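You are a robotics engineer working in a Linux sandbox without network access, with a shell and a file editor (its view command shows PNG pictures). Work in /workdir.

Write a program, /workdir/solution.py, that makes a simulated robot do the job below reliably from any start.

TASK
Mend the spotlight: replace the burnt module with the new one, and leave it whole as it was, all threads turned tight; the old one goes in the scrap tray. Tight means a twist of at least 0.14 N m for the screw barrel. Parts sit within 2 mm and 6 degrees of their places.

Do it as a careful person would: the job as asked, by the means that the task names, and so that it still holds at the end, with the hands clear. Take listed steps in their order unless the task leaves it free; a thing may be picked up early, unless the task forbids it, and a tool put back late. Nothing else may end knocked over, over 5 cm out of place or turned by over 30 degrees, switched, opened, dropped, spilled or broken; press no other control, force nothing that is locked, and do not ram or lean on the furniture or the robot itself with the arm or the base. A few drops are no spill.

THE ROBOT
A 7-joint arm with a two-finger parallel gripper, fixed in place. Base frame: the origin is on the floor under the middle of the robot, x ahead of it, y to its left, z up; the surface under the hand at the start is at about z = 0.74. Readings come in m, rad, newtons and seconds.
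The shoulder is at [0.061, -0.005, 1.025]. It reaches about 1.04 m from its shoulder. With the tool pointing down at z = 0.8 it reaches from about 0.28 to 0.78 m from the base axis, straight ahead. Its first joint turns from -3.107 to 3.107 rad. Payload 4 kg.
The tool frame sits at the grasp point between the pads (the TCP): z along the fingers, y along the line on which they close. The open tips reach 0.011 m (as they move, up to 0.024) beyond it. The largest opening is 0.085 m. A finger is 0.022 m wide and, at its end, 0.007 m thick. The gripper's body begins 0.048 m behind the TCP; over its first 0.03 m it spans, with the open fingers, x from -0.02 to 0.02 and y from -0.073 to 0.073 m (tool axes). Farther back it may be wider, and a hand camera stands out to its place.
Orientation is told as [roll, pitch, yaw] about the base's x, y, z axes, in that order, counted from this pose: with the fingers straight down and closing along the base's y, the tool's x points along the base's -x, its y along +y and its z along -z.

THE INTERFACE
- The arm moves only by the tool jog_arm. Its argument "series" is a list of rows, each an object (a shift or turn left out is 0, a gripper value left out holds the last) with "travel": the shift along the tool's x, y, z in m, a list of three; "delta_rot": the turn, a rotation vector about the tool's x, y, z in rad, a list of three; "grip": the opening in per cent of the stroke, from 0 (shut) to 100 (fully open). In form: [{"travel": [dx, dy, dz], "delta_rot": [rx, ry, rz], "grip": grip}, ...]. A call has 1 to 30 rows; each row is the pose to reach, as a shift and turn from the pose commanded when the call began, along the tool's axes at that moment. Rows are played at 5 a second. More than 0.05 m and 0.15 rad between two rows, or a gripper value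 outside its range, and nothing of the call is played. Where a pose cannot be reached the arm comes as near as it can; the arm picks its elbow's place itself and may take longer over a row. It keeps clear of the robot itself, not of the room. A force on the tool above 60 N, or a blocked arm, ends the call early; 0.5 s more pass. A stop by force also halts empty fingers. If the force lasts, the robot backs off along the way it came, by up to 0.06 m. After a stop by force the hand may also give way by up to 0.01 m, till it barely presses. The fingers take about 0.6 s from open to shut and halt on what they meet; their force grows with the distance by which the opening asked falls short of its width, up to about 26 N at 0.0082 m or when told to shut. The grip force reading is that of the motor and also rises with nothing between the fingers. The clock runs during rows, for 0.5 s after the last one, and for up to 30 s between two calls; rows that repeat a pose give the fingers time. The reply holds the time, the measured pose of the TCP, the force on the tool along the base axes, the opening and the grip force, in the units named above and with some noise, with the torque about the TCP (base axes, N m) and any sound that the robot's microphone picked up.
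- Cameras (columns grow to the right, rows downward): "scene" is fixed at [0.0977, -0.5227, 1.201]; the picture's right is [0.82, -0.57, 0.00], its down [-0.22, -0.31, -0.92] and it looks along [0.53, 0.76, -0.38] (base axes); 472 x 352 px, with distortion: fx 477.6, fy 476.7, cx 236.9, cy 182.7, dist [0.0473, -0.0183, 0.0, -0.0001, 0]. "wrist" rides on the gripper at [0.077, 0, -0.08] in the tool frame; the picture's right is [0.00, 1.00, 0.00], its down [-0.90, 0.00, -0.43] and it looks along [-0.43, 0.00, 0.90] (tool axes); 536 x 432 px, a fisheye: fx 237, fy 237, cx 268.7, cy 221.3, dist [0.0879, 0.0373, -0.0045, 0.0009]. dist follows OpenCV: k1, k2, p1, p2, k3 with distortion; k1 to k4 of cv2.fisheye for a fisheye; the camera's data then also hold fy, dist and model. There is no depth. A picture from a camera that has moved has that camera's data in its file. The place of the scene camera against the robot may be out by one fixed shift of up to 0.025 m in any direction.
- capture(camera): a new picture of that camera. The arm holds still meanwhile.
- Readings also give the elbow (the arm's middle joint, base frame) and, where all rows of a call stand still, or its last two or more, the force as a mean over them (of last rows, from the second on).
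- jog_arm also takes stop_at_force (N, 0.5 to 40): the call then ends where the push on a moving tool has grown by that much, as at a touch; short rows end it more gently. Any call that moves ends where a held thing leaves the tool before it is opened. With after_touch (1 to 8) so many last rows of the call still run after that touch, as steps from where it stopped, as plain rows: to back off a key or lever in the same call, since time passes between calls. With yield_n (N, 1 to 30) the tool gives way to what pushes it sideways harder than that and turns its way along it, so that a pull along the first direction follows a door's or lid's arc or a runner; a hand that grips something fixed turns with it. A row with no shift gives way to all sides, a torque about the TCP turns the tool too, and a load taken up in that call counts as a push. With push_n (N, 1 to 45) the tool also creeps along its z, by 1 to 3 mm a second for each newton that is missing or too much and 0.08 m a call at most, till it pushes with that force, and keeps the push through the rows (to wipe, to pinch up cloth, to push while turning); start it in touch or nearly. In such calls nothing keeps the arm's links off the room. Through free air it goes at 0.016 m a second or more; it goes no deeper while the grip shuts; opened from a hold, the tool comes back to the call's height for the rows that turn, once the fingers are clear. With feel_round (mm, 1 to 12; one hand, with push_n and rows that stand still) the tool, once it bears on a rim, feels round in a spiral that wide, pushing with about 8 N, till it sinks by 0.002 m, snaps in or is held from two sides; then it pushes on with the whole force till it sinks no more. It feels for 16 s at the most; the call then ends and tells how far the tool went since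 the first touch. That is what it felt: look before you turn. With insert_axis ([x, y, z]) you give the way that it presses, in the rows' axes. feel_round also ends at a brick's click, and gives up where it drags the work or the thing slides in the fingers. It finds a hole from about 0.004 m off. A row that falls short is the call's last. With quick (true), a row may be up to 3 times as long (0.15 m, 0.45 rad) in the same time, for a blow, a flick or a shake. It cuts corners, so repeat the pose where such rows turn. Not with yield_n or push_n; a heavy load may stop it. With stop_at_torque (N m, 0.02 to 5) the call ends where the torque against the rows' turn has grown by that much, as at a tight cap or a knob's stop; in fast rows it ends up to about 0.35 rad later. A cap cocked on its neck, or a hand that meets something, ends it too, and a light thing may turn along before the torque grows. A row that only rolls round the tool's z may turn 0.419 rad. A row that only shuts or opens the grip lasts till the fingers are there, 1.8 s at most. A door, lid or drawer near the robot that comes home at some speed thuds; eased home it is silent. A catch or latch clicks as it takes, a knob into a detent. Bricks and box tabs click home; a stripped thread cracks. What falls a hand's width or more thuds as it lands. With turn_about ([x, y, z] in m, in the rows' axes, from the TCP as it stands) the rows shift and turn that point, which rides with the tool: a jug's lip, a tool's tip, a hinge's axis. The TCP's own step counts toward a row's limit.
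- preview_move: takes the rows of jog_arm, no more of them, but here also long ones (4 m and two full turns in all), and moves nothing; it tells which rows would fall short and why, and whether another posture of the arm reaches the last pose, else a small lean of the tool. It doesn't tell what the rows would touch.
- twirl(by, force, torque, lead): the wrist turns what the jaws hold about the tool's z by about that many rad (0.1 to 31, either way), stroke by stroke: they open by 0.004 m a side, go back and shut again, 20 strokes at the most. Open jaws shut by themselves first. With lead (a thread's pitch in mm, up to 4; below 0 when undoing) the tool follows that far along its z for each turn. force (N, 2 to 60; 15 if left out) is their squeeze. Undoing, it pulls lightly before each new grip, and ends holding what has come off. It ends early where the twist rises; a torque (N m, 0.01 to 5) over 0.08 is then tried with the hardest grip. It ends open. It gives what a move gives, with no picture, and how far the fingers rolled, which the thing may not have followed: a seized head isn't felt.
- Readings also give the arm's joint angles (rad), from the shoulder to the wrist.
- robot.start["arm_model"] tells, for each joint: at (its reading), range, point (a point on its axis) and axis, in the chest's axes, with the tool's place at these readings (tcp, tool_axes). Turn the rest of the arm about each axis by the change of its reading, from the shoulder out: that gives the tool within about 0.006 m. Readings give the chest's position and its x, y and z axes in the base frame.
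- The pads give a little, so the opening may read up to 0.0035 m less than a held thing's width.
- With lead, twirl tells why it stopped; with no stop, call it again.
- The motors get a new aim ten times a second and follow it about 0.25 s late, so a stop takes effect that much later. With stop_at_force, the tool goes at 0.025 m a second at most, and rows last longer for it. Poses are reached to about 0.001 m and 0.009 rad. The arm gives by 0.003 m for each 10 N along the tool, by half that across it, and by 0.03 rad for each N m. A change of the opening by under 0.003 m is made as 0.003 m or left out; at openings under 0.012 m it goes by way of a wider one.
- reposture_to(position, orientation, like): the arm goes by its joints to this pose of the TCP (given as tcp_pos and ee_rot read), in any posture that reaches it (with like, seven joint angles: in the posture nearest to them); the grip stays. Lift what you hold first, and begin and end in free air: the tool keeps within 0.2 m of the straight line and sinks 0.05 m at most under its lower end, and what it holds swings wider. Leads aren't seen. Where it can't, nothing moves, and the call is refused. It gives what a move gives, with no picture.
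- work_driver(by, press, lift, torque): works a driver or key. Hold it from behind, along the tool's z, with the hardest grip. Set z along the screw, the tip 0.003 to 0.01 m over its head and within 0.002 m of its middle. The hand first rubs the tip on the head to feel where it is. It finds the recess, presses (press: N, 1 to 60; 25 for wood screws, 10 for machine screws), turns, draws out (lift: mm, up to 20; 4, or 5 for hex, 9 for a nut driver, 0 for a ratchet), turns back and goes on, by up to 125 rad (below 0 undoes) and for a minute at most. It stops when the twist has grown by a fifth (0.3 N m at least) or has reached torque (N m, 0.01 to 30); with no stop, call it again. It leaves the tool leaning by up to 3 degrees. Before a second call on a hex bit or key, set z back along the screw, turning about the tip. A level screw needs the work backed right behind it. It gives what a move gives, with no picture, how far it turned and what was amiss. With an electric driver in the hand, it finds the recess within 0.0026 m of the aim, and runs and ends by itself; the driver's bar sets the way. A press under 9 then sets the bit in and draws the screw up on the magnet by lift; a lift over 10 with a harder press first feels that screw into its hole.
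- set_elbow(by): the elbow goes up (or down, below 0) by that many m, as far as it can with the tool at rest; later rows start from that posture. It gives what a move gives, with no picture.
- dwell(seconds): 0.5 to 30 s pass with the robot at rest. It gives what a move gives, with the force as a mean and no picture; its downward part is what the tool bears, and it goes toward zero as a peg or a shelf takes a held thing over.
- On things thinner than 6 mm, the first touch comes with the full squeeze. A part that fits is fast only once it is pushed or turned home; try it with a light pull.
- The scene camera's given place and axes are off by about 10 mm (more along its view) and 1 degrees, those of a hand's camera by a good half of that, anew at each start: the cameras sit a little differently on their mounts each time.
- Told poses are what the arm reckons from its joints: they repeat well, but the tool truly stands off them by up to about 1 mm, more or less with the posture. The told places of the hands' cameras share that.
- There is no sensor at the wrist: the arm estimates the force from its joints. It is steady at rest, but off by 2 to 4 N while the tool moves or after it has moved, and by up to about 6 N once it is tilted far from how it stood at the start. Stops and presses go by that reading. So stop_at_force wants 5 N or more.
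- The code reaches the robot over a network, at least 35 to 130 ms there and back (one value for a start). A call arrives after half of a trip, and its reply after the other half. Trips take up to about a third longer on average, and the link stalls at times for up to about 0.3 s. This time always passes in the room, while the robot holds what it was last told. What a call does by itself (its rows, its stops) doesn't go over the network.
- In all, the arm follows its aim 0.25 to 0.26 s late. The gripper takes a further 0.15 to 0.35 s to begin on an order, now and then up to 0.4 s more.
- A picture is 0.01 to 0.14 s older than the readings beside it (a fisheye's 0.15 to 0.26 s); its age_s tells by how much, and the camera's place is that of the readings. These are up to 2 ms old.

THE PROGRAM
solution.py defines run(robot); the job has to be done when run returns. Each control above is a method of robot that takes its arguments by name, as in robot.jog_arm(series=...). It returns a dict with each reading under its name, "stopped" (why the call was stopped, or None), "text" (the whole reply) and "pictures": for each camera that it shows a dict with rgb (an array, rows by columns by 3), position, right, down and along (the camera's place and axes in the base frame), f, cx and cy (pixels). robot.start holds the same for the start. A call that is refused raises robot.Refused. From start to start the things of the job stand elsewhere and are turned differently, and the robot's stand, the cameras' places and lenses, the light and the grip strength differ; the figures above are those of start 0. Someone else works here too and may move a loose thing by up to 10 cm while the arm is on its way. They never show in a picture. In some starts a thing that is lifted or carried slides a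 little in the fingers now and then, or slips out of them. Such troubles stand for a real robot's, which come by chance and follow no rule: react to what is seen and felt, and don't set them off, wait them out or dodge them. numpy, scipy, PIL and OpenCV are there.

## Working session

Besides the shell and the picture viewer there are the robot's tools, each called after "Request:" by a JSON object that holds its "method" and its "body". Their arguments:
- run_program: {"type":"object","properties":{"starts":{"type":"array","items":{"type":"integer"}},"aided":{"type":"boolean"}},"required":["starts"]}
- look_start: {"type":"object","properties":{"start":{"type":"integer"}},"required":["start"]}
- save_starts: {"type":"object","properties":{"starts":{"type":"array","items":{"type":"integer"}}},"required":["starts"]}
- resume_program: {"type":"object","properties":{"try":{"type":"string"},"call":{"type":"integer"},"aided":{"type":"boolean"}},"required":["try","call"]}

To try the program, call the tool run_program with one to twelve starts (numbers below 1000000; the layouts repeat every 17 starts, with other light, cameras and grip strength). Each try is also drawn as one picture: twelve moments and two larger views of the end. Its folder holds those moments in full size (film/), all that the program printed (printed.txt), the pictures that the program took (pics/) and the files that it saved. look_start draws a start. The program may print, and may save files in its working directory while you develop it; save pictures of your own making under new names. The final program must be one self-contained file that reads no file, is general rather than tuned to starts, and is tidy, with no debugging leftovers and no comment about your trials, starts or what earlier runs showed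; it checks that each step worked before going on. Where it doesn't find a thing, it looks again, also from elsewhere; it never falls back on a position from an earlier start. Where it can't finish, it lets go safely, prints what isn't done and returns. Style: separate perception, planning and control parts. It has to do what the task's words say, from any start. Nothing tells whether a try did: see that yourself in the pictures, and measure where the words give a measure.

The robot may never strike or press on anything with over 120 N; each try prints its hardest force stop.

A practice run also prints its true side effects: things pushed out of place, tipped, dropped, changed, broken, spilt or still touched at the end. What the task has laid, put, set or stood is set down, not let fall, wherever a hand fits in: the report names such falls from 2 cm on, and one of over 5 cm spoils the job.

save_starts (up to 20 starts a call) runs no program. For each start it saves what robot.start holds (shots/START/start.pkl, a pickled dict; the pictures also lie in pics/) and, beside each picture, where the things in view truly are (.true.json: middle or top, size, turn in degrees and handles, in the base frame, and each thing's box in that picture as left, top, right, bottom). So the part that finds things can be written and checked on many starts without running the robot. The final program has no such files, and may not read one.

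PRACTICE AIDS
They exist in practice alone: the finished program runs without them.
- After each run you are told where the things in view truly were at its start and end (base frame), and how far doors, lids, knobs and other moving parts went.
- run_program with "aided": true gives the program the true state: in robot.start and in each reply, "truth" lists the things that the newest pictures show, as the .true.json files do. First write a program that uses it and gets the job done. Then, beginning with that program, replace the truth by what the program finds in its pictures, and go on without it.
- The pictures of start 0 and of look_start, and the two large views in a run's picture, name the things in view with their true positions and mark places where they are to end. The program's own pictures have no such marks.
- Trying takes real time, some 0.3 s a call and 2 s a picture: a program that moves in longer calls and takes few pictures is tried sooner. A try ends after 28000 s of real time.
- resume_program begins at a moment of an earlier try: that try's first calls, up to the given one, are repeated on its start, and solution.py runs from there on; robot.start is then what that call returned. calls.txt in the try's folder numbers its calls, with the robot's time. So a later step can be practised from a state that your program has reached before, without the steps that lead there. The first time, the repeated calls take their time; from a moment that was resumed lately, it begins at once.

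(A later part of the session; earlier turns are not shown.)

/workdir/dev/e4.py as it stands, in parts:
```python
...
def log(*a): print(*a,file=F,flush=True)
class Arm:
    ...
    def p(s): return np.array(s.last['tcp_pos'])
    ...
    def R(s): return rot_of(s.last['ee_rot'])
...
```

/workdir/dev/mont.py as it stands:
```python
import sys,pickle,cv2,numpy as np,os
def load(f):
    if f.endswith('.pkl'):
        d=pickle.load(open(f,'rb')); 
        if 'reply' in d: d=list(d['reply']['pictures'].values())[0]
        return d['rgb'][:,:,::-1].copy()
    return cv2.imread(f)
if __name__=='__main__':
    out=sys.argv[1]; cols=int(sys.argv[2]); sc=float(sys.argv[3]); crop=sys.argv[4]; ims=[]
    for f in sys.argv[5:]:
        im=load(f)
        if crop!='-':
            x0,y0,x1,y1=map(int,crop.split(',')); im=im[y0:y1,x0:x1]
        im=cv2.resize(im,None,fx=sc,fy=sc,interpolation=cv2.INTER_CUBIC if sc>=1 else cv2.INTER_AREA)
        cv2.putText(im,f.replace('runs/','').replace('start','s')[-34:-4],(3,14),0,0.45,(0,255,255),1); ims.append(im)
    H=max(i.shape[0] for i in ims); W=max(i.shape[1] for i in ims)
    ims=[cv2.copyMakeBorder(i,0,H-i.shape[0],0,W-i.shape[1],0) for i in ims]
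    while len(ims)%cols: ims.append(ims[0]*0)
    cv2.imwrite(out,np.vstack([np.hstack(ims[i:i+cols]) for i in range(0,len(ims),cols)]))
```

View /workdir/v/a.png

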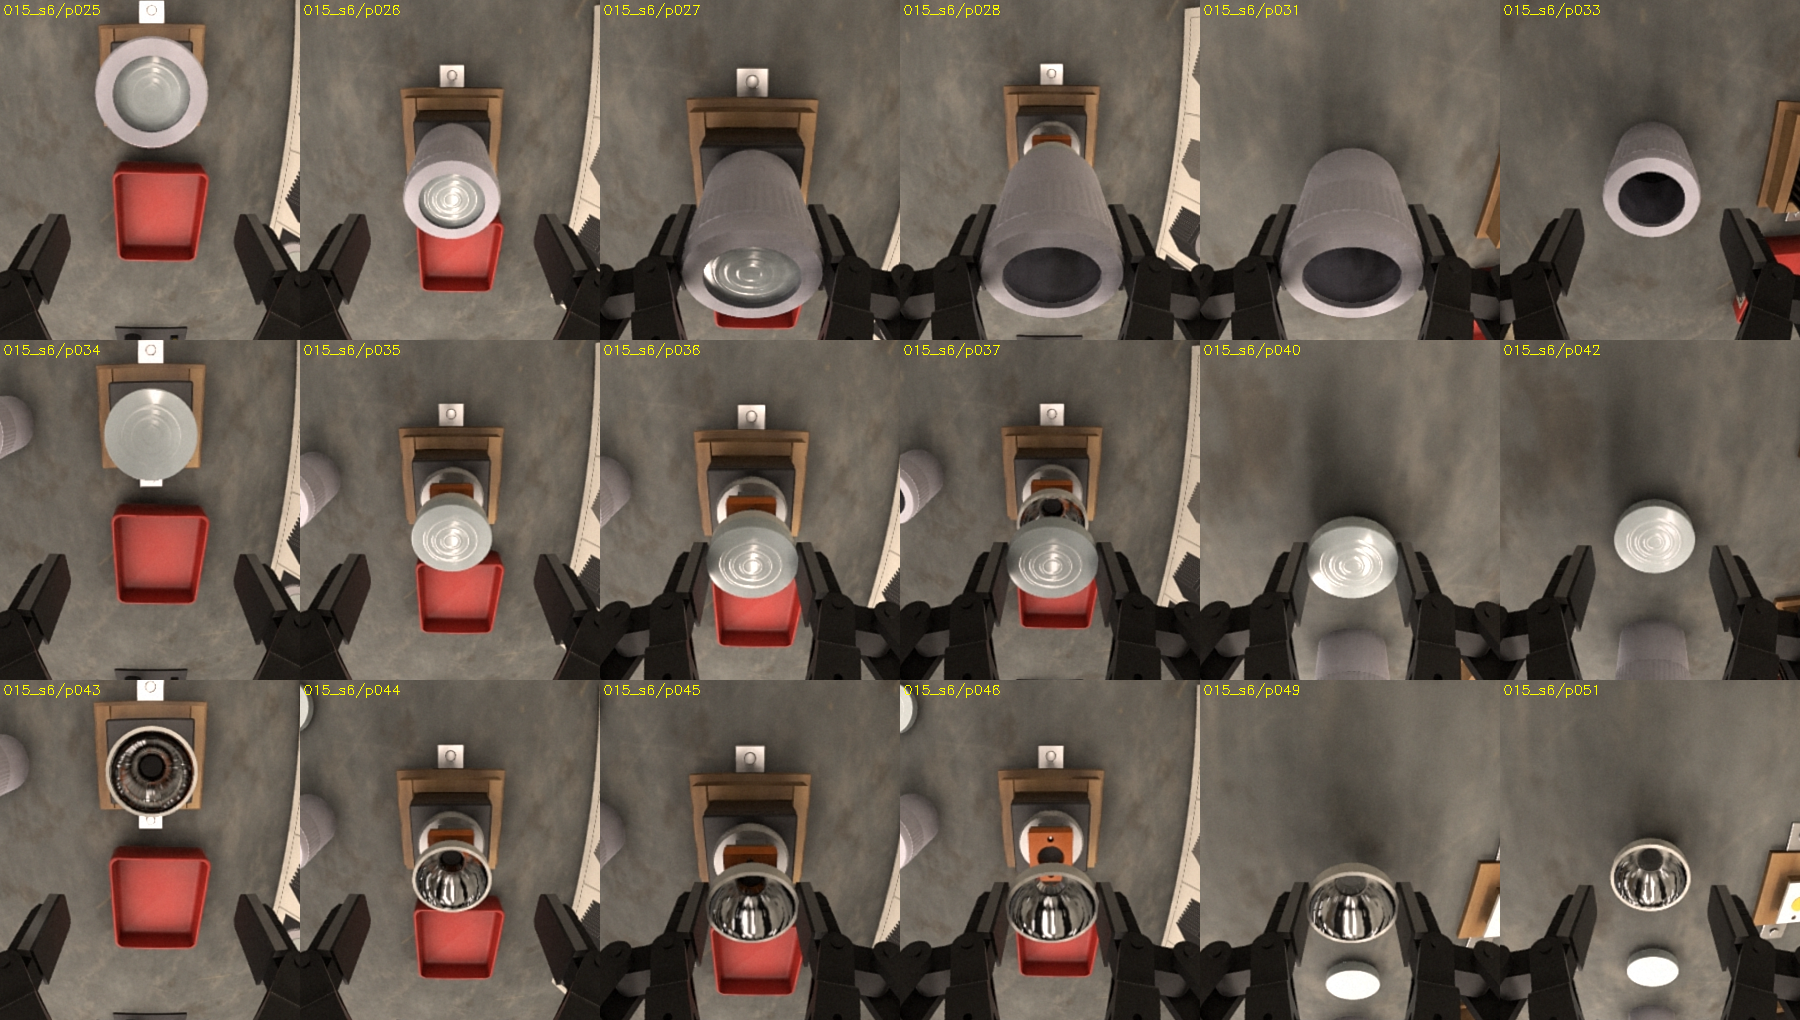

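View /workdir/v/b.png

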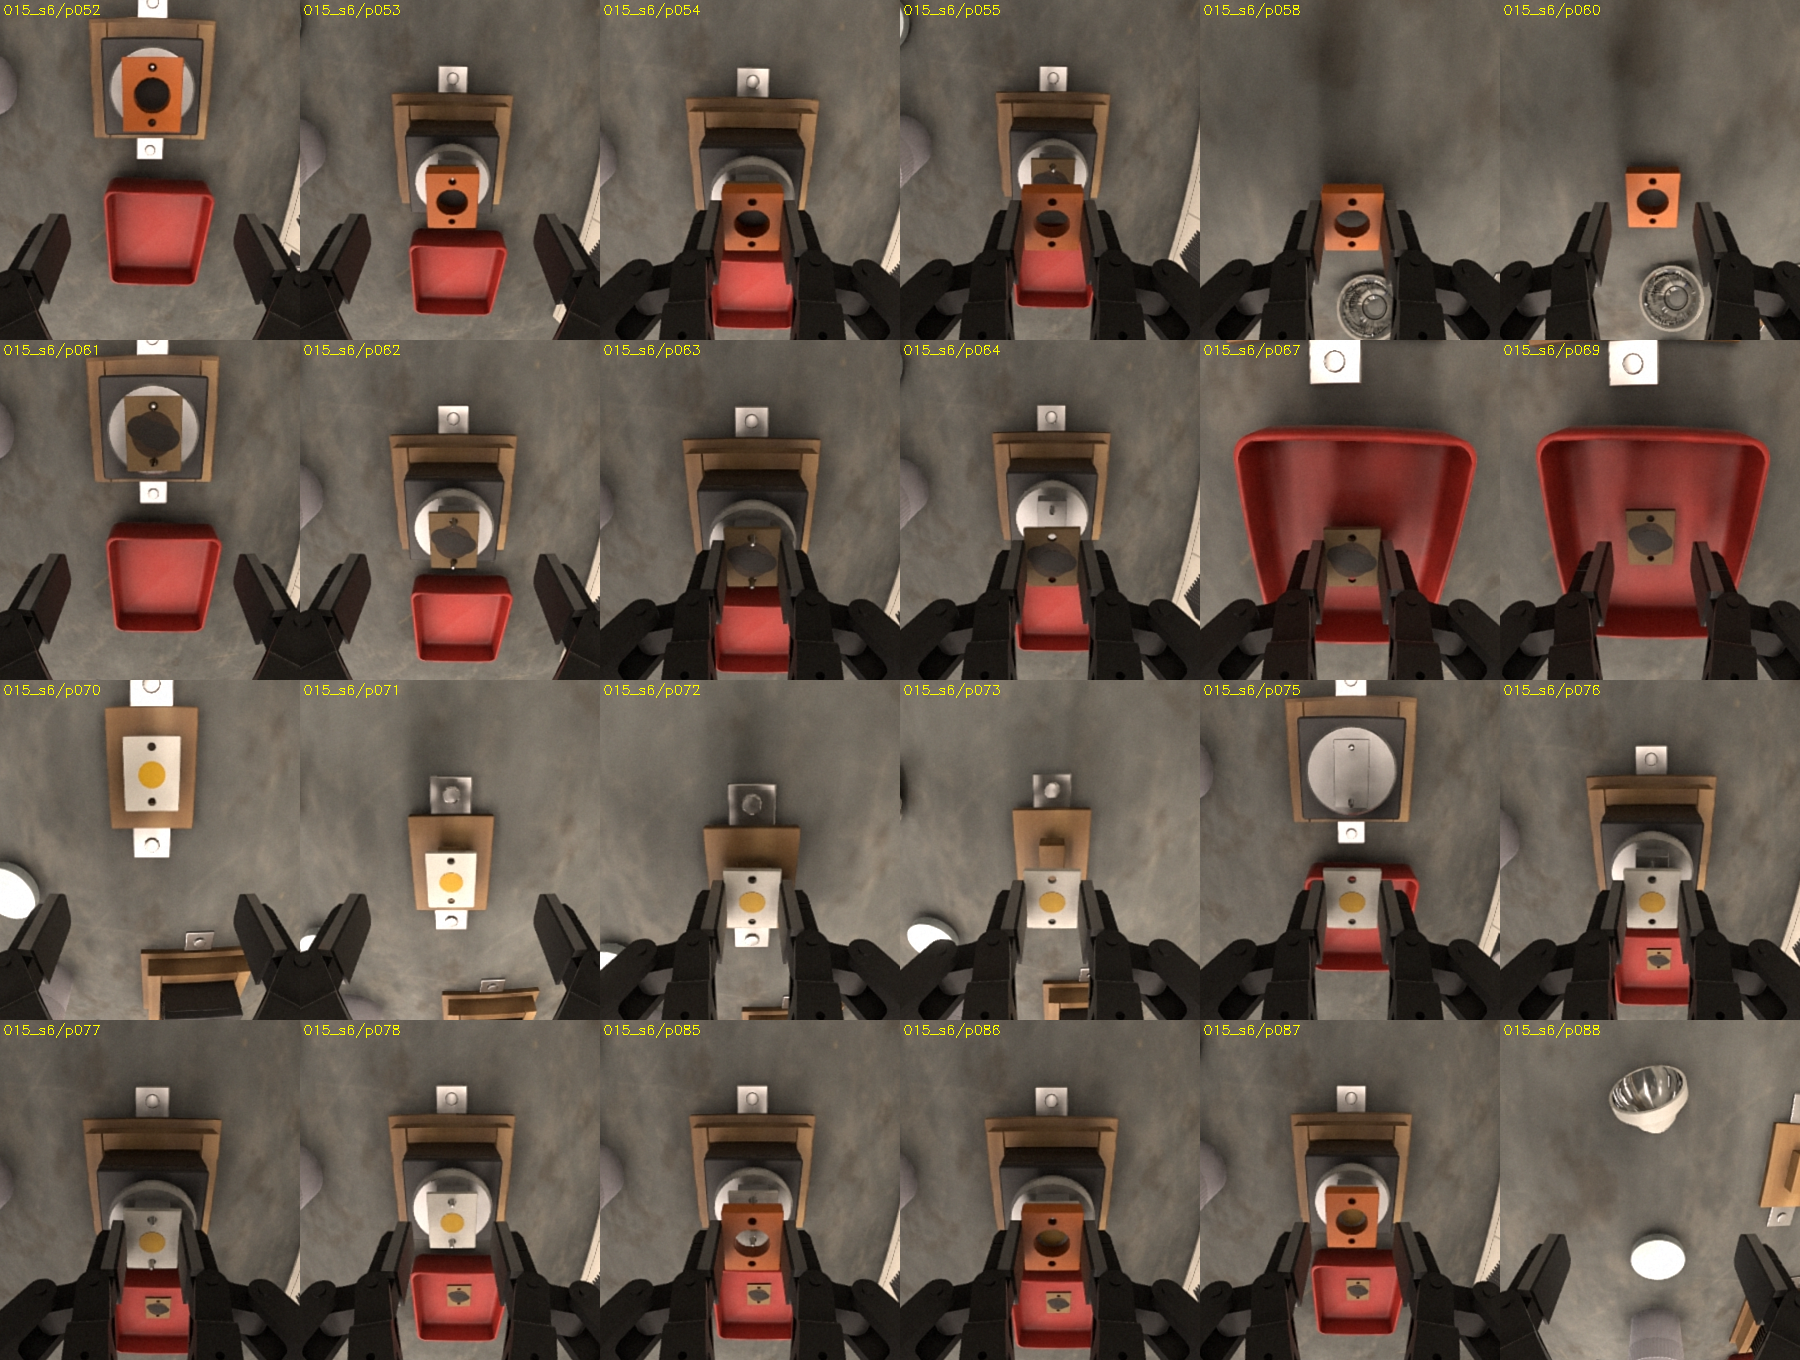

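```bash
mkdir -p /workdir/src && cd /workdir && cat > dev/p0.py <<'EOF'
import numpy as np, cv2, pickle, glob
from scipy.spatial.transform import Rotation
np.set_printoptions(precision=3,suppress=True,linewidth=200)
class Pose:
    def __init__(s,p=(0,0,0),R=None):
        s.p=np.array(p,float); s.R=np.eye(3) if R is None else np.array(R,float)
    def __matmul__(s,o): return Pose(s.p+s.R@o.p,s.R@o.R)
    def inv(s): return Pose(-s.R.T@s.p,s.R.T)
    def apply(s,x): return x@s.R.T+s.p
    def nudged(s,d): return s@Pose(d[:3],cv2.Rodrigues(np.array(d[3:6],float))[0])
def rz(a): return Rotation.from_euler('z',a).as_matrix()
class View:
    def __init__(s,pic):
        s.rgb=pic['rgb']; s.img=cv2.GaussianBlur(pic['rgb'].astype(np.float32),(0,0),0.6)
        s.told=Pose(pic['position'],Rotation.from_matrix(np.column_stack([pic['right'],pic['down'],pic['along']])).as_matrix())
        s.f=np.array([pic['f'],pic['fy']]); s.c=np.array([pic['cx'],pic['cy']]); s.k=pic['dist']; s.cam=s.told
    def project(s,X,cam=None):
        cam=cam or s.cam
        q=(X-cam.p)@cam.R; r=np.hypot(q[...,0],q[...,1])+1e-9; t=np.arctan2(r,q[...,2]); t2=t*t; k=s.k
        d=t*(1+t2*(k[0]+t2*(k[1]+t2*(k[2]+t2*k[3]))))/r
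        return q[...,:2]*d[...,None]*s.f+s.c
    def sample(s,u):
        return cv2.remap(s.img,u.astype(np.float32),None,cv2.INTER_CUBIC,borderMode=cv2.BORDER_REPLICATE)
    def edges(s,u,n,reach):
        d=np.arange(-reach-1.5,reach+1.51,0.5); t=n[:,::-1]*[1,-1]
        prof=sum(s.sample((u+k*t)[:,None]+d[None,:,None]*n[:,None]) for k in (-0.8,0,0.8))/3
        g=np.linalg.norm(prof[:,2:]-prof[:,:-2],axis=2)/np.sqrt(3); d=d[2:-2]
        a,b,c=g[:,:-2],g[:,1:-1],g[:,2:]
        merit=((b>=a)&(b>c))*b/(b+8)*np.exp(-0.5*(d/reach)**2)
        i=merit.argmax(1); j=np.arange(len(u)); a,b,c=a[j,i],b[j,i],c[j,i]
        return d[i]+0.25*np.clip((a-c)/np.minimum(a-2*b+c,-1e-6),-1,1), b*(merit[j,i]>0)
def circle(r,z=0,x=0,n=None):
    n=n or int(np.clip(r*2*np.pi/0.0015,12,72)); a=np.arange(n)*2*np.pi/n
    o=np.c_[np.cos(a),np.sin(a),0*a]; return o*r+[x,0,z],o
def rect(a,b,z=0,n=14,cut=0.0015):
    P=[];O=[]
    for sg in (1,-1):
        P+=[[sg*a,t,z] for t in np.linspace(cut-b,b-cut,n)]; O+=[[sg,0,0]]*n
        P+=[[t,sg*b,z] for t in np.linspace(cut-a,a-cut,n)]; O+=[[0,sg,0]]*n
    return np.array(P,float),np.array(O,float)
def join(top,low=()):
    P=np.vstack([x[0] for x in list(top)+list(low)]); O=np.vstack([x[1] for x in list(top)+list(low)])
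    return P,O,np.arange(len(P))>=sum(len(x[0]) for x in top)
def fit(model,geo,views,pose,spread,mount,mspread,gspread,reaches=(6,4,2.5,1.5,1.5),intr=0):
    """model(geo)->P,O,low"""
    sig=np.r_[spread,mspread,np.ones(len(geo))*gspread,np.array([1,1,1])*intr]; free=np.flatnonzero(sig>0); x=np.zeros(len(sig))
    def proj(x,v,P): 
        u=v.project(pose.nudged(x[:6]).apply(P),v.told@mount.nudged(x[6:12])); return (u-v.c)*(1+x[-3]/237)+v.c+x[-2:]
    for reach in reaches:
        P,O,low=model(geo+x[12:-3]); M=[]; ps=pose.nudged(x[:6])
        for v in views:
            eye=ps.inv().apply((v.told@mount.nudged(x[6:12])).p)-P; eye/=np.linalg.norm(eye,axis=1)[:,None]
            u=proj(x,v,P); t=proj(x,v,P+1e-4*np.cross(O,[0,0,1]))-u; n=t[:,::-1]*[1,-1]; n/=np.linalg.norm(n,axis=1)[:,None]
            ok=(~low|((eye*O).sum(1)>0.25))&(u[:,0]>4)&(u[:,0]<531)&(u[:,1]>4)&(u[:,1]<400)
            if not ok.any(): continue
            d,g=v.edges(u[ok],n[ok],reach); M.append((v,ok,n[ok],u[ok]+d[:,None]*n[ok],g))
        def res(x):
            P=model(geo+x[12:-3])[0] if gspread else P0
            return np.concatenate([((proj(x,v,P[ok])-q)*n).sum(1) for v,ok,n,q,g in M])
        P0=P; g=np.concatenate([m[4] for m in M]); r=res(x)
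        J=np.column_stack([(res(x+np.eye(len(x))[i]*1e-5)-r)/1e-5 for i in free]); dx=np.zeros(len(free))
        for sc in (reach,reach/2,reach/3,reach/4,reach/4):
            e=r+J@dx; w=(g*g/(g*g+36))/(1+(e/sc)**2)/0.5**2
            H=J.T@(J*w[:,None])+np.diag(sig[free]**-2.)
            dx=-np.linalg.solve(H,J.T@(w*r)+x[free]/sig[free]**2)
        x[free]+=dx; e=r+J@dx
    i=np.cumsum([0]+[len(m[4]) for m in M]); good=(np.abs(e)<0.8)&(g>3)
    return dict(pose=pose.nudged(x[:6]),mount=mount.nudged(x[6:12]),geo=geo+x[12:-3],x=x,sup=np.array([good[a:b].mean() for a,b in zip(i,i[1:])]),med=np.array([np.median(np.abs(e[a:b])) for a,b in zip(i,i[1:])]),M=M,e=e)
def load(run):
    L=pickle.load(open(f'/workdir/runs/{run}/log.pkl','rb'))
    for i,l in enumerate(L): l['file']=f'/workdir/runs/{run}/p{i:03d}.png'
    return L
def pic(l): return dict(l['cam'],rgb=cv2.imread(l['file'])[:,:,::-1].copy())
def vec(m): return np.r_[m.p*1000,np.degrees(Rotation.from_matrix(m.R).as_rotvec())]
RUNS=[f'015_start{i}' for i in [1]+list(range(5,16))]
EOF
cat > dev/c1.py <<'EOF'
from p0 import *
from scipy.optimize import least_squares
import sys
def module(g): return join([rect(g[0],g[1]),circle(g[2],g[5],n=28),circle(g[3],0,g[4],n=12),circle(g[3],0,-g[4],n=12)],[rect(g[0],g[1],-0.003)])
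G=np.array([0.019,0.014,0.0065,0.002,0.014,0.0])
out={}
for run in RUNS:
    L=load(run); ls=[l for l in L if l['tag']=='calm']; V=[View(pic(l)) for l in ls]
    c=np.array(ls[0]['truth']['module']['centre']); c[2]=0.761
    U=[]
    for v in V:
        im=v.img; m=((im[...,1]-im[...,2]>55)&(im[...,0]>150)&(im[...,1]>0.68*im[...,0])).astype(np.uint8)
        n,lab,st,cen=cv2.connectedComponentsWithStats(m); u=v.project(c); d=np.linalg.norm(cen-u,axis=1)+1000*((st[:,4]<25)|(st[:,4]>1200)|(st[:,4]<0.6*st[:,2]*st[:,3])); U.append(cen[d.argmin()])
    U=np.array(U)
    f=lambda x: np.r_[np.concatenate([v.project(x[:3],v.told.nudged(x[3:]))-u for v,u in zip(V,U)]),x[3:6]/0.01,x[6:]/0.02]
    s=least_squares(f,np.r_[c,np.zeros(6)],loss='soft_l1',x_scale=0.01)
    r=fit(module,G,V,Pose(s.x[:3],rz(-np.pi/2)),[.01,.01,.01,0.003,0.003,.1],Pose().nudged(s.x[3:]),[.01]*3+[.02]*3,0.001,reaches=(3,2,1.5,1.5),intr=float(sys.argv[1]))
    print(run,'dot',(s.x[:3]-c)*1000,'rms',np.sqrt(np.mean(s.fun[:-6]**2)).round(2),'edge',(r['pose'].p-c)*1000,'mount',vec(r['mount']),'geo',r['geo']*1000,'intr',r['x'][-3:],'\n    med',r['med'].round(2),r['sup'].round(2))
    out[run]=(r['mount'].p,r['mount'].R)
if float(sys.argv[1])==0: pickle.dump(out,open('/workdir/dev/mounts.pkl','wb'))
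EOF
cd dev && time python3 c1.py 0 && python3 c1.py 3 | grep -v med
```

```text
015_start1 dot [-0.386 -0.37   0.123] rms 0.29 edge [-0.382 -0.417 -0.15 ] mount [-2.669  0.264  6.442  0.236  0.1    0.261] geo [18.897 13.925  6.817  1.982 13.932  0.25 ] intr [0. 0. 0.] 
    med [0.17 0.15 0.21 0.28 0.24 0.32 0.15 0.22 0.51 0.41 0.14] [1.   0.99 0.97 0.94 0.87 0.85 1.   0.96 0.68 0.94 1.  ]
015_start5 dot [ 0.714 -0.695  0.218] rms 0.23 edge [ 0.659 -0.752  0.018] mount [ 6.276 -3.146 -2.226  0.306  0.266  0.371] geo [19.038 13.972  6.802  1.952 13.978  0.32 ] intr [0. 0. 0.] 
    med [0.21 0.29 0.16 0.13 0.46 0.16 0.08 0.16 0.57 0.13 0.14] [1.   0.84 1.   0.99 0.85 0.85 1.   0.93 0.71 1.   0.89]
015_start6 dot [-0.125 -0.464  0.246] rms 0.27 edge [-0.145 -0.508 -0.07 ] mount [-0.42  -1.754  0.533  0.486 -0.055  0.088] geo [18.983 13.976  6.797  1.929 13.941  0.429] intr [0. 0. 0.] 
    med [0.29 0.33 0.18 0.18 0.57 0.23 0.08 0.21 0.33 0.42 0.15] [1.   0.87 1.   0.9  0.82 0.81 1.   0.94 0.81 0.95 1.  ]
015_start7 dot [-0.45  -0.293  1.383] rms 0.38 edge [-0.502 -0.278  0.793] mount [-0.431 -3.303  7.687 -0.619  0.488 -0.12 ] geo [18.914 13.835  6.779  1.97  13.925  0.247] intr [0. 0. 0.] 
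    med [0.2  0.23 0.32 0.31 0.58 0.2  0.22 0.32 0.51 0.23 0.18] [0.98 0.89 0.86 0.78 0.67 0.87 1.   0.91 0.68 1.   1.  ]
015_start8 dot [-0.555 -1.872 -2.02 ] rms 0.41 edge [-0.654 -1.901 -2.422] mount [ 1.723  3.561  3.848  0.409  0.594 -0.245] geo [19.063 14.001  6.773  1.87  13.988  0.373] intr [0. 0. 0.] 
    med [0.21 0.18 0.19 0.35 0.44 0.42 0.75 0.13 0.98 0.27 0.19] [1.   0.89 1.   0.93 0.83 0.87 0.62 0.86 0.39 1.   1.  ]
015_start9 dot [-0.072  0.287  0.02 ] rms 0.19 edge [-0.109  0.284 -0.313] mount [ 1.409  4.459 -3.717  0.067  0.569  0.596] geo [19.004 13.995  6.755  1.901 13.99   0.341] intr [0. 0. 0.] 
    med [0.21 0.33 0.17 0.17 0.38 0.37 0.07 0.16 0.18 0.12 0.13] [1.   0.87 1.   0.96 0.78 0.86 1.   0.88 0.88 1.   1.  ]
015_start10 dot [ 0.555  0.477 -0.806] rms 0.32 edge [ 0.467  0.48  -0.96 ] mount [ 1.591  6.354 -3.3   -0.418  0.357 -0.343] geo [18.988 13.985  6.793  1.943 13.973  0.462] intr [0. 0. 0.] 
    med [0.18 0.7  0.11 0.25 0.26 0.17 0.35 0.37 0.46 0.13 0.19] [1.   0.52 1.   0.93 0.88 0.85 1.   0.9  0.84 1.   1.  ]
015_start11 dot [0.032 0.13  0.367] rms 0.2 edge [-0.007  0.145  0.   ] mount [-1.104 -0.04  -4.813 -0.539  0.041 -0.101] geo [19.073 14.025  6.735  1.853 13.986  0.34 ] intr [0. 0. 0.] 
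    med [0.26 0.19 0.1  0.31 0.25 0.19 0.14 0.18 0.22 0.14 0.13] [1.   0.89 1.   0.95 0.84 0.82 1.   0.88 0.84 1.   1.  ]
015_start12 dot [ 0.302 -0.013  0.515] rms 0.26 edge [ 0.277 -0.077  0.277] mount [-0.108  7.688 -2.957  0.283  0.483  0.319] geo [19.171 14.117  6.604  1.8   13.999  0.305] intr [0. 0. 0.] 
    med [0.2  0.41 0.15 0.21 0.57 0.46 0.1  0.31 0.22 0.14 0.15] [1.   0.84 1.   0.97 0.7  0.66 1.   0.85 0.83 1.   1.  ]
015_start13 dot [0.304 0.479 0.59 ] rms 0.17 edge [ 0.294  0.453 -0.049] mount [-4.299  3.004 -1.971 -0.578 -0.203  0.415] geo [18.96  13.936  6.843  2.019 13.978  0.439] intr [0. 0. 0.] 
    med [0.11 0.23 0.13 0.17 0.27 0.14 0.12 0.19 0.29 0.13 0.16] [1.   0.92 0.98 0.98 0.85 0.85 1.   0.92 0.86 1.   1.  ]
015_start14 dot [-0.267  0.668 -0.584] rms 0.33 edge [-0.258  0.526 -1.204] mount [-1.265 -2.81  -1.126 -0.104 -0.068  0.272] geo [19.078 14.011  6.737  1.868 13.981  0.421] intr [0. 0. 0.] 
    med [0.13 0.15 0.21 0.26 1.01 0.19 0.08 0.34 0.57 0.11 0.18] [0.89 0.89 1.   0.86 0.43 0.78 1.   0.9  0.74 1.   1.  ]
015_start15 dot [ 0.134 -1.093  0.247] rms 0.36 edge [ 0.101 -1.17  -0.19 ] mount [ 0.022  2.166 11.49  -0.071 -0.043  0.016] geo [18.924 13.906  6.787  1.992 13.925  0.317] intr [0. 0. 0.] 
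    med [0.22 0.16 0.28 0.35 0.69 0.23 0.18 0.46 0.18 0.21 0.12] [1.   0.91 0.89 0.76 0.58 0.86 1.   0.8  0.92 1.   1.  ]
015_start1 dot [-0.386 -0.37   0.123] rms 0.29 edge [-0.379 -0.424 -0.16 ] mount [-2.734  0.32   5.854  1.19  -0.164  0.209] geo [18.896 13.922  6.809  1.983 13.932  0.246] intr [ 1.342 -1.204 -3.893] 
015_start5 dot [ 0.714 -0.695  0.218] rms 0.23 edge [ 0.66  -0.76   0.112] mount [ 6.271 -3.016 -2.701  0.88   0.59   0.392] geo [19.05  13.966  6.801  1.954 13.975  0.321] intr [ 0.871  1.342 -2.274] 
015_start6 dot [-0.125 -0.464  0.246] rms 0.27 edge [-0.138 -0.526  0.027] mount [-0.433 -1.732  0.871  1.456  0.344  0.071] geo [18.996 13.969  6.794  1.93  13.935  0.424] intr [-0.304  1.602 -4.083] 
015_start7 dot [-0.45  -0.293  1.383] rms 0.38 edge [-0.496 -0.264  0.627] mount [-0.668 -3.03   5.978 -1.435 -0.492 -0.134] geo [18.912 13.85   6.782  1.974 13.921  0.26 ] intr [ 2.494 -4.489  4.044] 
015_start8 dot [-0.555 -1.872 -2.02 ] rms 0.41 edge [-0.655 -1.901 -2.515] mount [ 1.659  3.566  3.072  0.279 -0.2   -0.295] geo [19.055 13.995  6.776  1.871 13.983  0.371] intr [ 1.276 -3.372  0.629] 
015_start9 dot [-0.072  0.287  0.02 ] rms 0.19 edge [-0.111  0.29  -0.224] mount [ 1.423  4.703 -4.564  0.445  0.965  0.618] geo [19.001 13.984  6.752  1.907 13.984  0.362] intr [ 1.473  1.687 -1.267] 
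015_start10 dot [ 0.555  0.477 -0.806] rms 0.32 edge [ 0.454  0.491 -0.909] mount [ 1.604  6.632 -4.601 -0.672  0.378 -0.345] geo [18.981 13.97   6.787  1.94  13.962  0.471] intr [2.01  0.126 1.497] 
015_start11 dot [0.032 0.13  0.367] rms 0.2 edge [-0.006  0.143 -0.006] mount [-1.118 -0.074 -4.725 -0.494 -0.177 -0.112] geo [19.078 14.026  6.736  1.854 13.99   0.338] intr [-0.157 -0.92  -0.241] 
015_start12 dot [ 0.302 -0.013  0.515] rms 0.26 edge [ 0.275 -0.081  0.18 ] mount [-0.146  7.65  -3.493  0.117 -0.343  0.249] geo [19.156 14.116  6.611  1.802 13.996  0.301] intr [ 0.808 -3.486  0.731] 
015_start13 dot [0.304 0.479 0.59 ] rms 0.17 edge [0.289 0.442 0.037] mount [-4.359  3.002 -1.992 -0.175 -0.51   0.368] geo [18.963 13.934  6.846  2.021 13.981  0.433] intr [-0.049 -1.363 -1.76 ] 
015_start14 dot [-0.267  0.668 -0.584] rms 0.33 edge [-0.274  0.544 -1.244] mount [-1.288 -2.641 -2.455 -0.469 -0.052  0.297] geo [19.052 13.992  6.732  1.866 13.965  0.418] intr [2.221 0.076 1.876] 
015_start15 dot [ 0.134 -1.093  0.247] rms 0.36 edge [ 0.114 -1.144 -0.172] mount [-0.125  2.249 10.949 -0.333 -0.841 -0.027] geo [18.93  13.921  6.813  2.007 13.932  0.365] intr [ 0.22  -3.556  1.166] 
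real	0m3.170s
user	0m3.141s
sys	0m0.177s
```

```bash
cd /workdir/dev && cat > c2.py <<'EOF'
from p0 import *
MO=pickle.load(open('mounts.pkl','rb'))
R0=np.diag([-1.,1.,-1.])
def tool(l): return Pose(l['last']['tcp_pos'],Rotation.from_euler('xyz',l['last']['ee_rot']).as_matrix()@R0)
if __name__=='__main__':
  ims=[]
  for run in RUNS:
    L=load(run); ls=[l for l in L if l['tag']=='calm']
    N=[tool(l).inv()@View(pic(l)).told for l in ls]
    print(run,np.mean([vec(n) for n in N],0),np.std([vec(n) for n in N],0),[l['last']['gripper_width'] for l in ls][:5],ls[0]['cam']['f'],ls[0]['cam']['cx'],ls[0]['cam']['cy'],ls[0]['cam']['dist'])
    if len(ims)<3:
        l=ls[1]; v=View(pic(l)); v.cam=N[1]@Pose(*MO[run]); S=5; x0,y0=90,255
        im=(255*(v.rgb[y0:y0+110,x0:x0+360,::-1]/255.)**0.6).astype(np.uint8); im=cv2.resize(im,None,fx=S,fy=S,interpolation=cv2.INTER_CUBIC)
        for sy in (1,-1):
            for sx in (1,-1):
                for z in (0.011,-0.0265):
                    for y in (0.0426,0.0496):
                        u=(v.project(np.array([sx*0.011,sy*y,z]))-[x0,y0]+0.5)*S-0.5; cv2.circle(im,tuple(np.round(u).astype(int)),3,(0,0,255) if y<0.045 else (0,255,0),-1)
        ims.append(im)
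  cv2.imwrite('../v/a.png',np.vstack(ims))
EOF
python3 c2.py
```

```text
015_start1 [ 76.931   0.076 -79.755 -19.966 -19.95   88.389] [0.209 0.167 0.186 0.035 0.041 0.036] [0.0851, 0.0851, 0.0851, 0.0851, 0.0851] 237.0 268.7 221.3 [ 0.088  0.037 -0.004  0.001]
015_start5 [ 76.804  -0.089 -79.806 -19.993 -19.962  88.305] [0.211 0.189 0.189 0.036 0.057 0.031] [0.0851, 0.0851, 0.0851, 0.0851, 0.0851] 237.0 268.7 221.3 [ 0.088  0.037 -0.004  0.001]
015_start6 [ 77.052  -0.065 -79.769 -19.968 -19.932  88.385] [0.184 0.215 0.214 0.05  0.063 0.03 ] [0.0851, 0.0851, 0.0851, 0.0851, 0.0851] 237.0 268.7 221.3 [ 0.088  0.037 -0.004  0.001]
015_start7 [ 77.     -0.071 -79.745 -19.959 -19.934  88.272] [0.19  0.236 0.09  0.079 0.065 0.027] [0.0853, 0.0853, 0.0853, 0.0853, 0.0853] 237.0 268.7 221.3 [ 0.088  0.037 -0.004  0.001]
015_start8 [ 77.101  -0.079 -79.748 -20.001 -19.999  88.293] [0.136 0.263 0.217 0.039 0.047 0.04 ] [0.0853, 0.0853, 0.0853, 0.0853, 0.0853] 237.0 268.7 221.3 [ 0.088  0.037 -0.004  0.001]
015_start9 [ 76.917  -0.093 -79.869 -20.001 -19.951  88.357] [0.195 0.269 0.148 0.059 0.054 0.037] [0.0851, 0.0851, 0.0851, 0.0851, 0.0851] 237.0 268.7 221.3 [ 0.088  0.037 -0.004  0.001]
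015_start10 [ 76.805   0.145 -79.798 -19.981 -19.995  88.437] [0.196 0.2   0.131 0.043 0.036 0.043] [0.0851, 0.0851, 0.0851, 0.0851, 0.0851] 237.0 268.7 221.3 [ 0.088  0.037 -0.004  0.001]
015_start11 [ 77.135   0.047 -79.86  -20.025 -20.03   88.393] [0.254 0.238 0.159 0.061 0.06  0.048] [0.0851, 0.0851, 0.0851, 0.0851, 0.0851] 237.0 268.7 221.3 [ 0.088  0.037 -0.004  0.001]
015_start12 [ 77.214   0.153 -79.646 -20.007 -19.969  88.283] [0.176 0.288 0.149 0.035 0.047 0.043] [0.0851, 0.0851, 0.0851, 0.0851, 0.0851] 237.0 268.7 221.3 [ 0.088  0.037 -0.004  0.001]
015_start13 [ 76.953   0.135 -79.85  -19.962 -19.944  88.395] [0.206 0.211 0.15  0.069 0.058 0.046] [0.0853, 0.0853, 0.0853, 0.0853, 0.0853] 237.0 268.7 221.3 [ 0.088  0.037 -0.004  0.001]
015_start14 [ 76.824  -0.06  -79.83  -20.018 -19.996  88.316] [0.237 0.294 0.185 0.058 0.056 0.035] [0.0851, 0.0851, 0.0851, 0.0851, 0.0851] 237.0 268.7 221.3 [ 0.088  0.037 -0.004  0.001]
015_start15 [ 76.855   0.11  -79.825 -19.966 -19.98   88.331] [0.3   0.174 0.109 0.048 0.033 0.031] [0.0853, 0.0853, 0.0853, 0.0853, 0.0853] 237.0 268.7 221.3 [ 0.088  0.037 -0.004  0.001]
```

View /workdir/v/a.png

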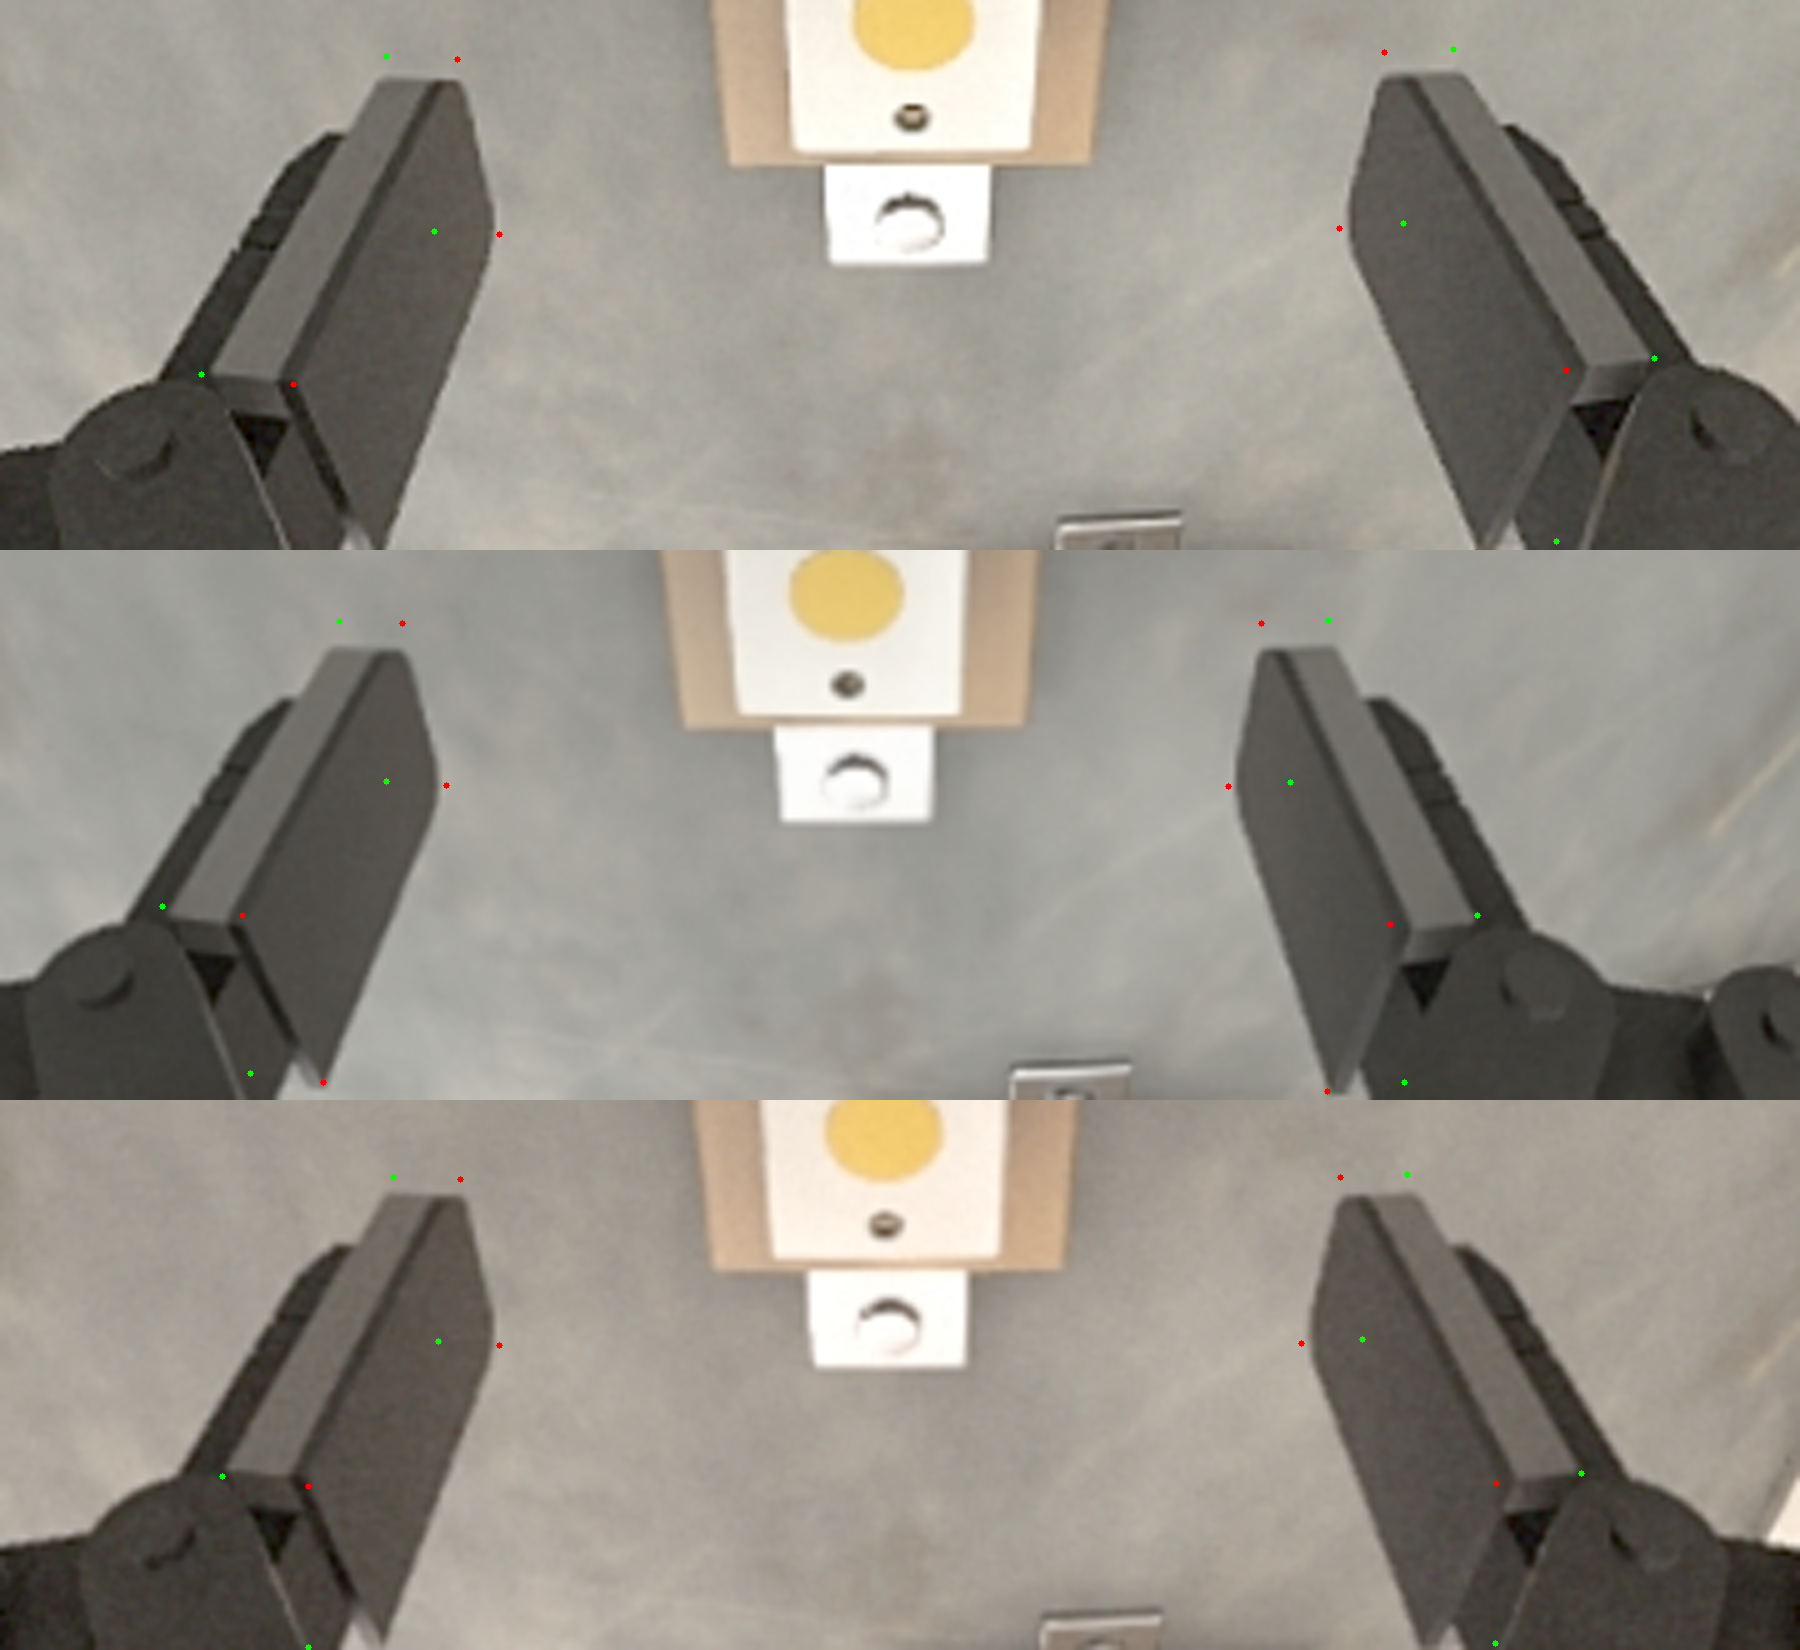

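```bash
cd /workdir/dev && cat > c3.py <<'EOF'
from c2 import *
from scipy.optimize import least_squares
a=np.arcsin(0.4300); NOM=Pose([0.077,0,-0.0798],np.column_stack([[0,1,0],[-np.cos(a),0,-np.sin(a)],[-np.sin(a),0,np.cos(a)]]))
print(vec(NOM))
def segs(g):
    return [((g[0],44.2,10),(g[1],48,10)),((10,g[2],7),(10.5,g[3],1)),((6,g[4],11),(-6,g[5],11)),((-11,g[6],3),(-11,g[7],-20))]
def pts(g):
    P=[];T=[]
    for s in (1,-1):
        for (a,b),n in zip(segs(g),(8,6,10,16)):
            a=np.array(a)*[1,s,1]/1000;b=np.array(b)*[1,s,1]/1000
            P+=list(np.linspace(a,b,n)); T+=[(b-a)/np.linalg.norm(b-a)]*n
    return np.array(P),np.array(T)
g=np.array([8.3,8.3,49,49,43,43,43,43.])
D=[]
for run in RUNS:
    L=load(run); ls=[l for l in L if l['tag']=='calm']; D.append((run,[View(pic(ls[i])) for i in (1,4,7)],Pose(*MO[run])))
X=np.zeros((12,4))
def cam(m,x): return Pose(x[:3]/1000,rz(x[3]/1000))@NOM@m
for reach in (4,3,2,1.5):
    M=[]; P,T=pts(g)
    for k,(run,V,m) in enumerate(D):
        for v in V:
            u=v.project(P,cam(m,X[k])); t=v.project(P+1e-4*T,cam(m,X[k]))-u; n=t[:,::-1]*[1,-1]; n/=np.linalg.norm(n,axis=1)[:,None]
            d,s=v.edges(u,n,reach); M.append((k,v,m,n,u+d[:,None]*n))
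    def f(p):
        P=pts(p[:8])[0]; X=p[8:].reshape(12,4)
        return np.r_[np.concatenate([((v.project(P,cam(m,X[k]))-q)*n).sum(1) for k,v,m,n,q in M]),0.2*X[:,:3].ravel(),0.02*X[:,3]]
    s=least_squares(f,np.r_[g,X.ravel()],loss='soft_l1',f_scale=0.4); g=s.x[:8]; X=s.x[8:].reshape(12,4)
    print(g,np.median(np.abs(s.fun)))
print(X, X.mean(0),X.std(0))
EOF
python3 c3.py
```

```text
[ 77.      0.    -79.8   -19.972 -19.972  88.381]
[ 9.146  9.2   49.59  49.252 42.365 42.372 42.471 42.462] 0.08106368875530222
[ 9.227  9.364 49.684 49.386 42.396 42.402 42.553 42.541] 0.07753640623945071
[ 9.291  9.422 49.715 49.447 42.39  42.4   42.578 42.568] 0.07767900035583841
[ 9.292  9.424 49.715 49.458 42.389 42.402 42.58  42.569] 0.07873291763191223
[[-0.435 -0.035  0.23  -1.037]
 [-0.398  0.018  0.638  0.042]
 [-0.281 -0.02   0.693 -2.932]
 [ 0.042  0.177  0.546 -5.528]
 [-0.153  0.257  0.153 -3.373]
 [-0.279  0.098  0.824 -2.548]
 [-0.504 -0.122 -0.072  3.335]
 [-0.68  -0.083  0.819 -4.54 ]
 [-0.072  0.179  1.083 -5.426]
 [-0.473  0.002  0.45  -2.668]
 [-0.394 -0.053 -0.427 -0.238]
 [-0.096  0.023 -0.059 -1.924]] [-0.31   0.037  0.406 -2.237] [0.201 0.112 0.428 2.418]
```

```bash
cd /workdir && python3 dev/mont.py v/a.png 4 3 195,75,345,225 runs/015_start6/p0{25,34,43,52,61,70,75,79}.png runs/015_start9/p0{25,34,43,52,61,70,75,79}.png
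```

```text
(no output)
```

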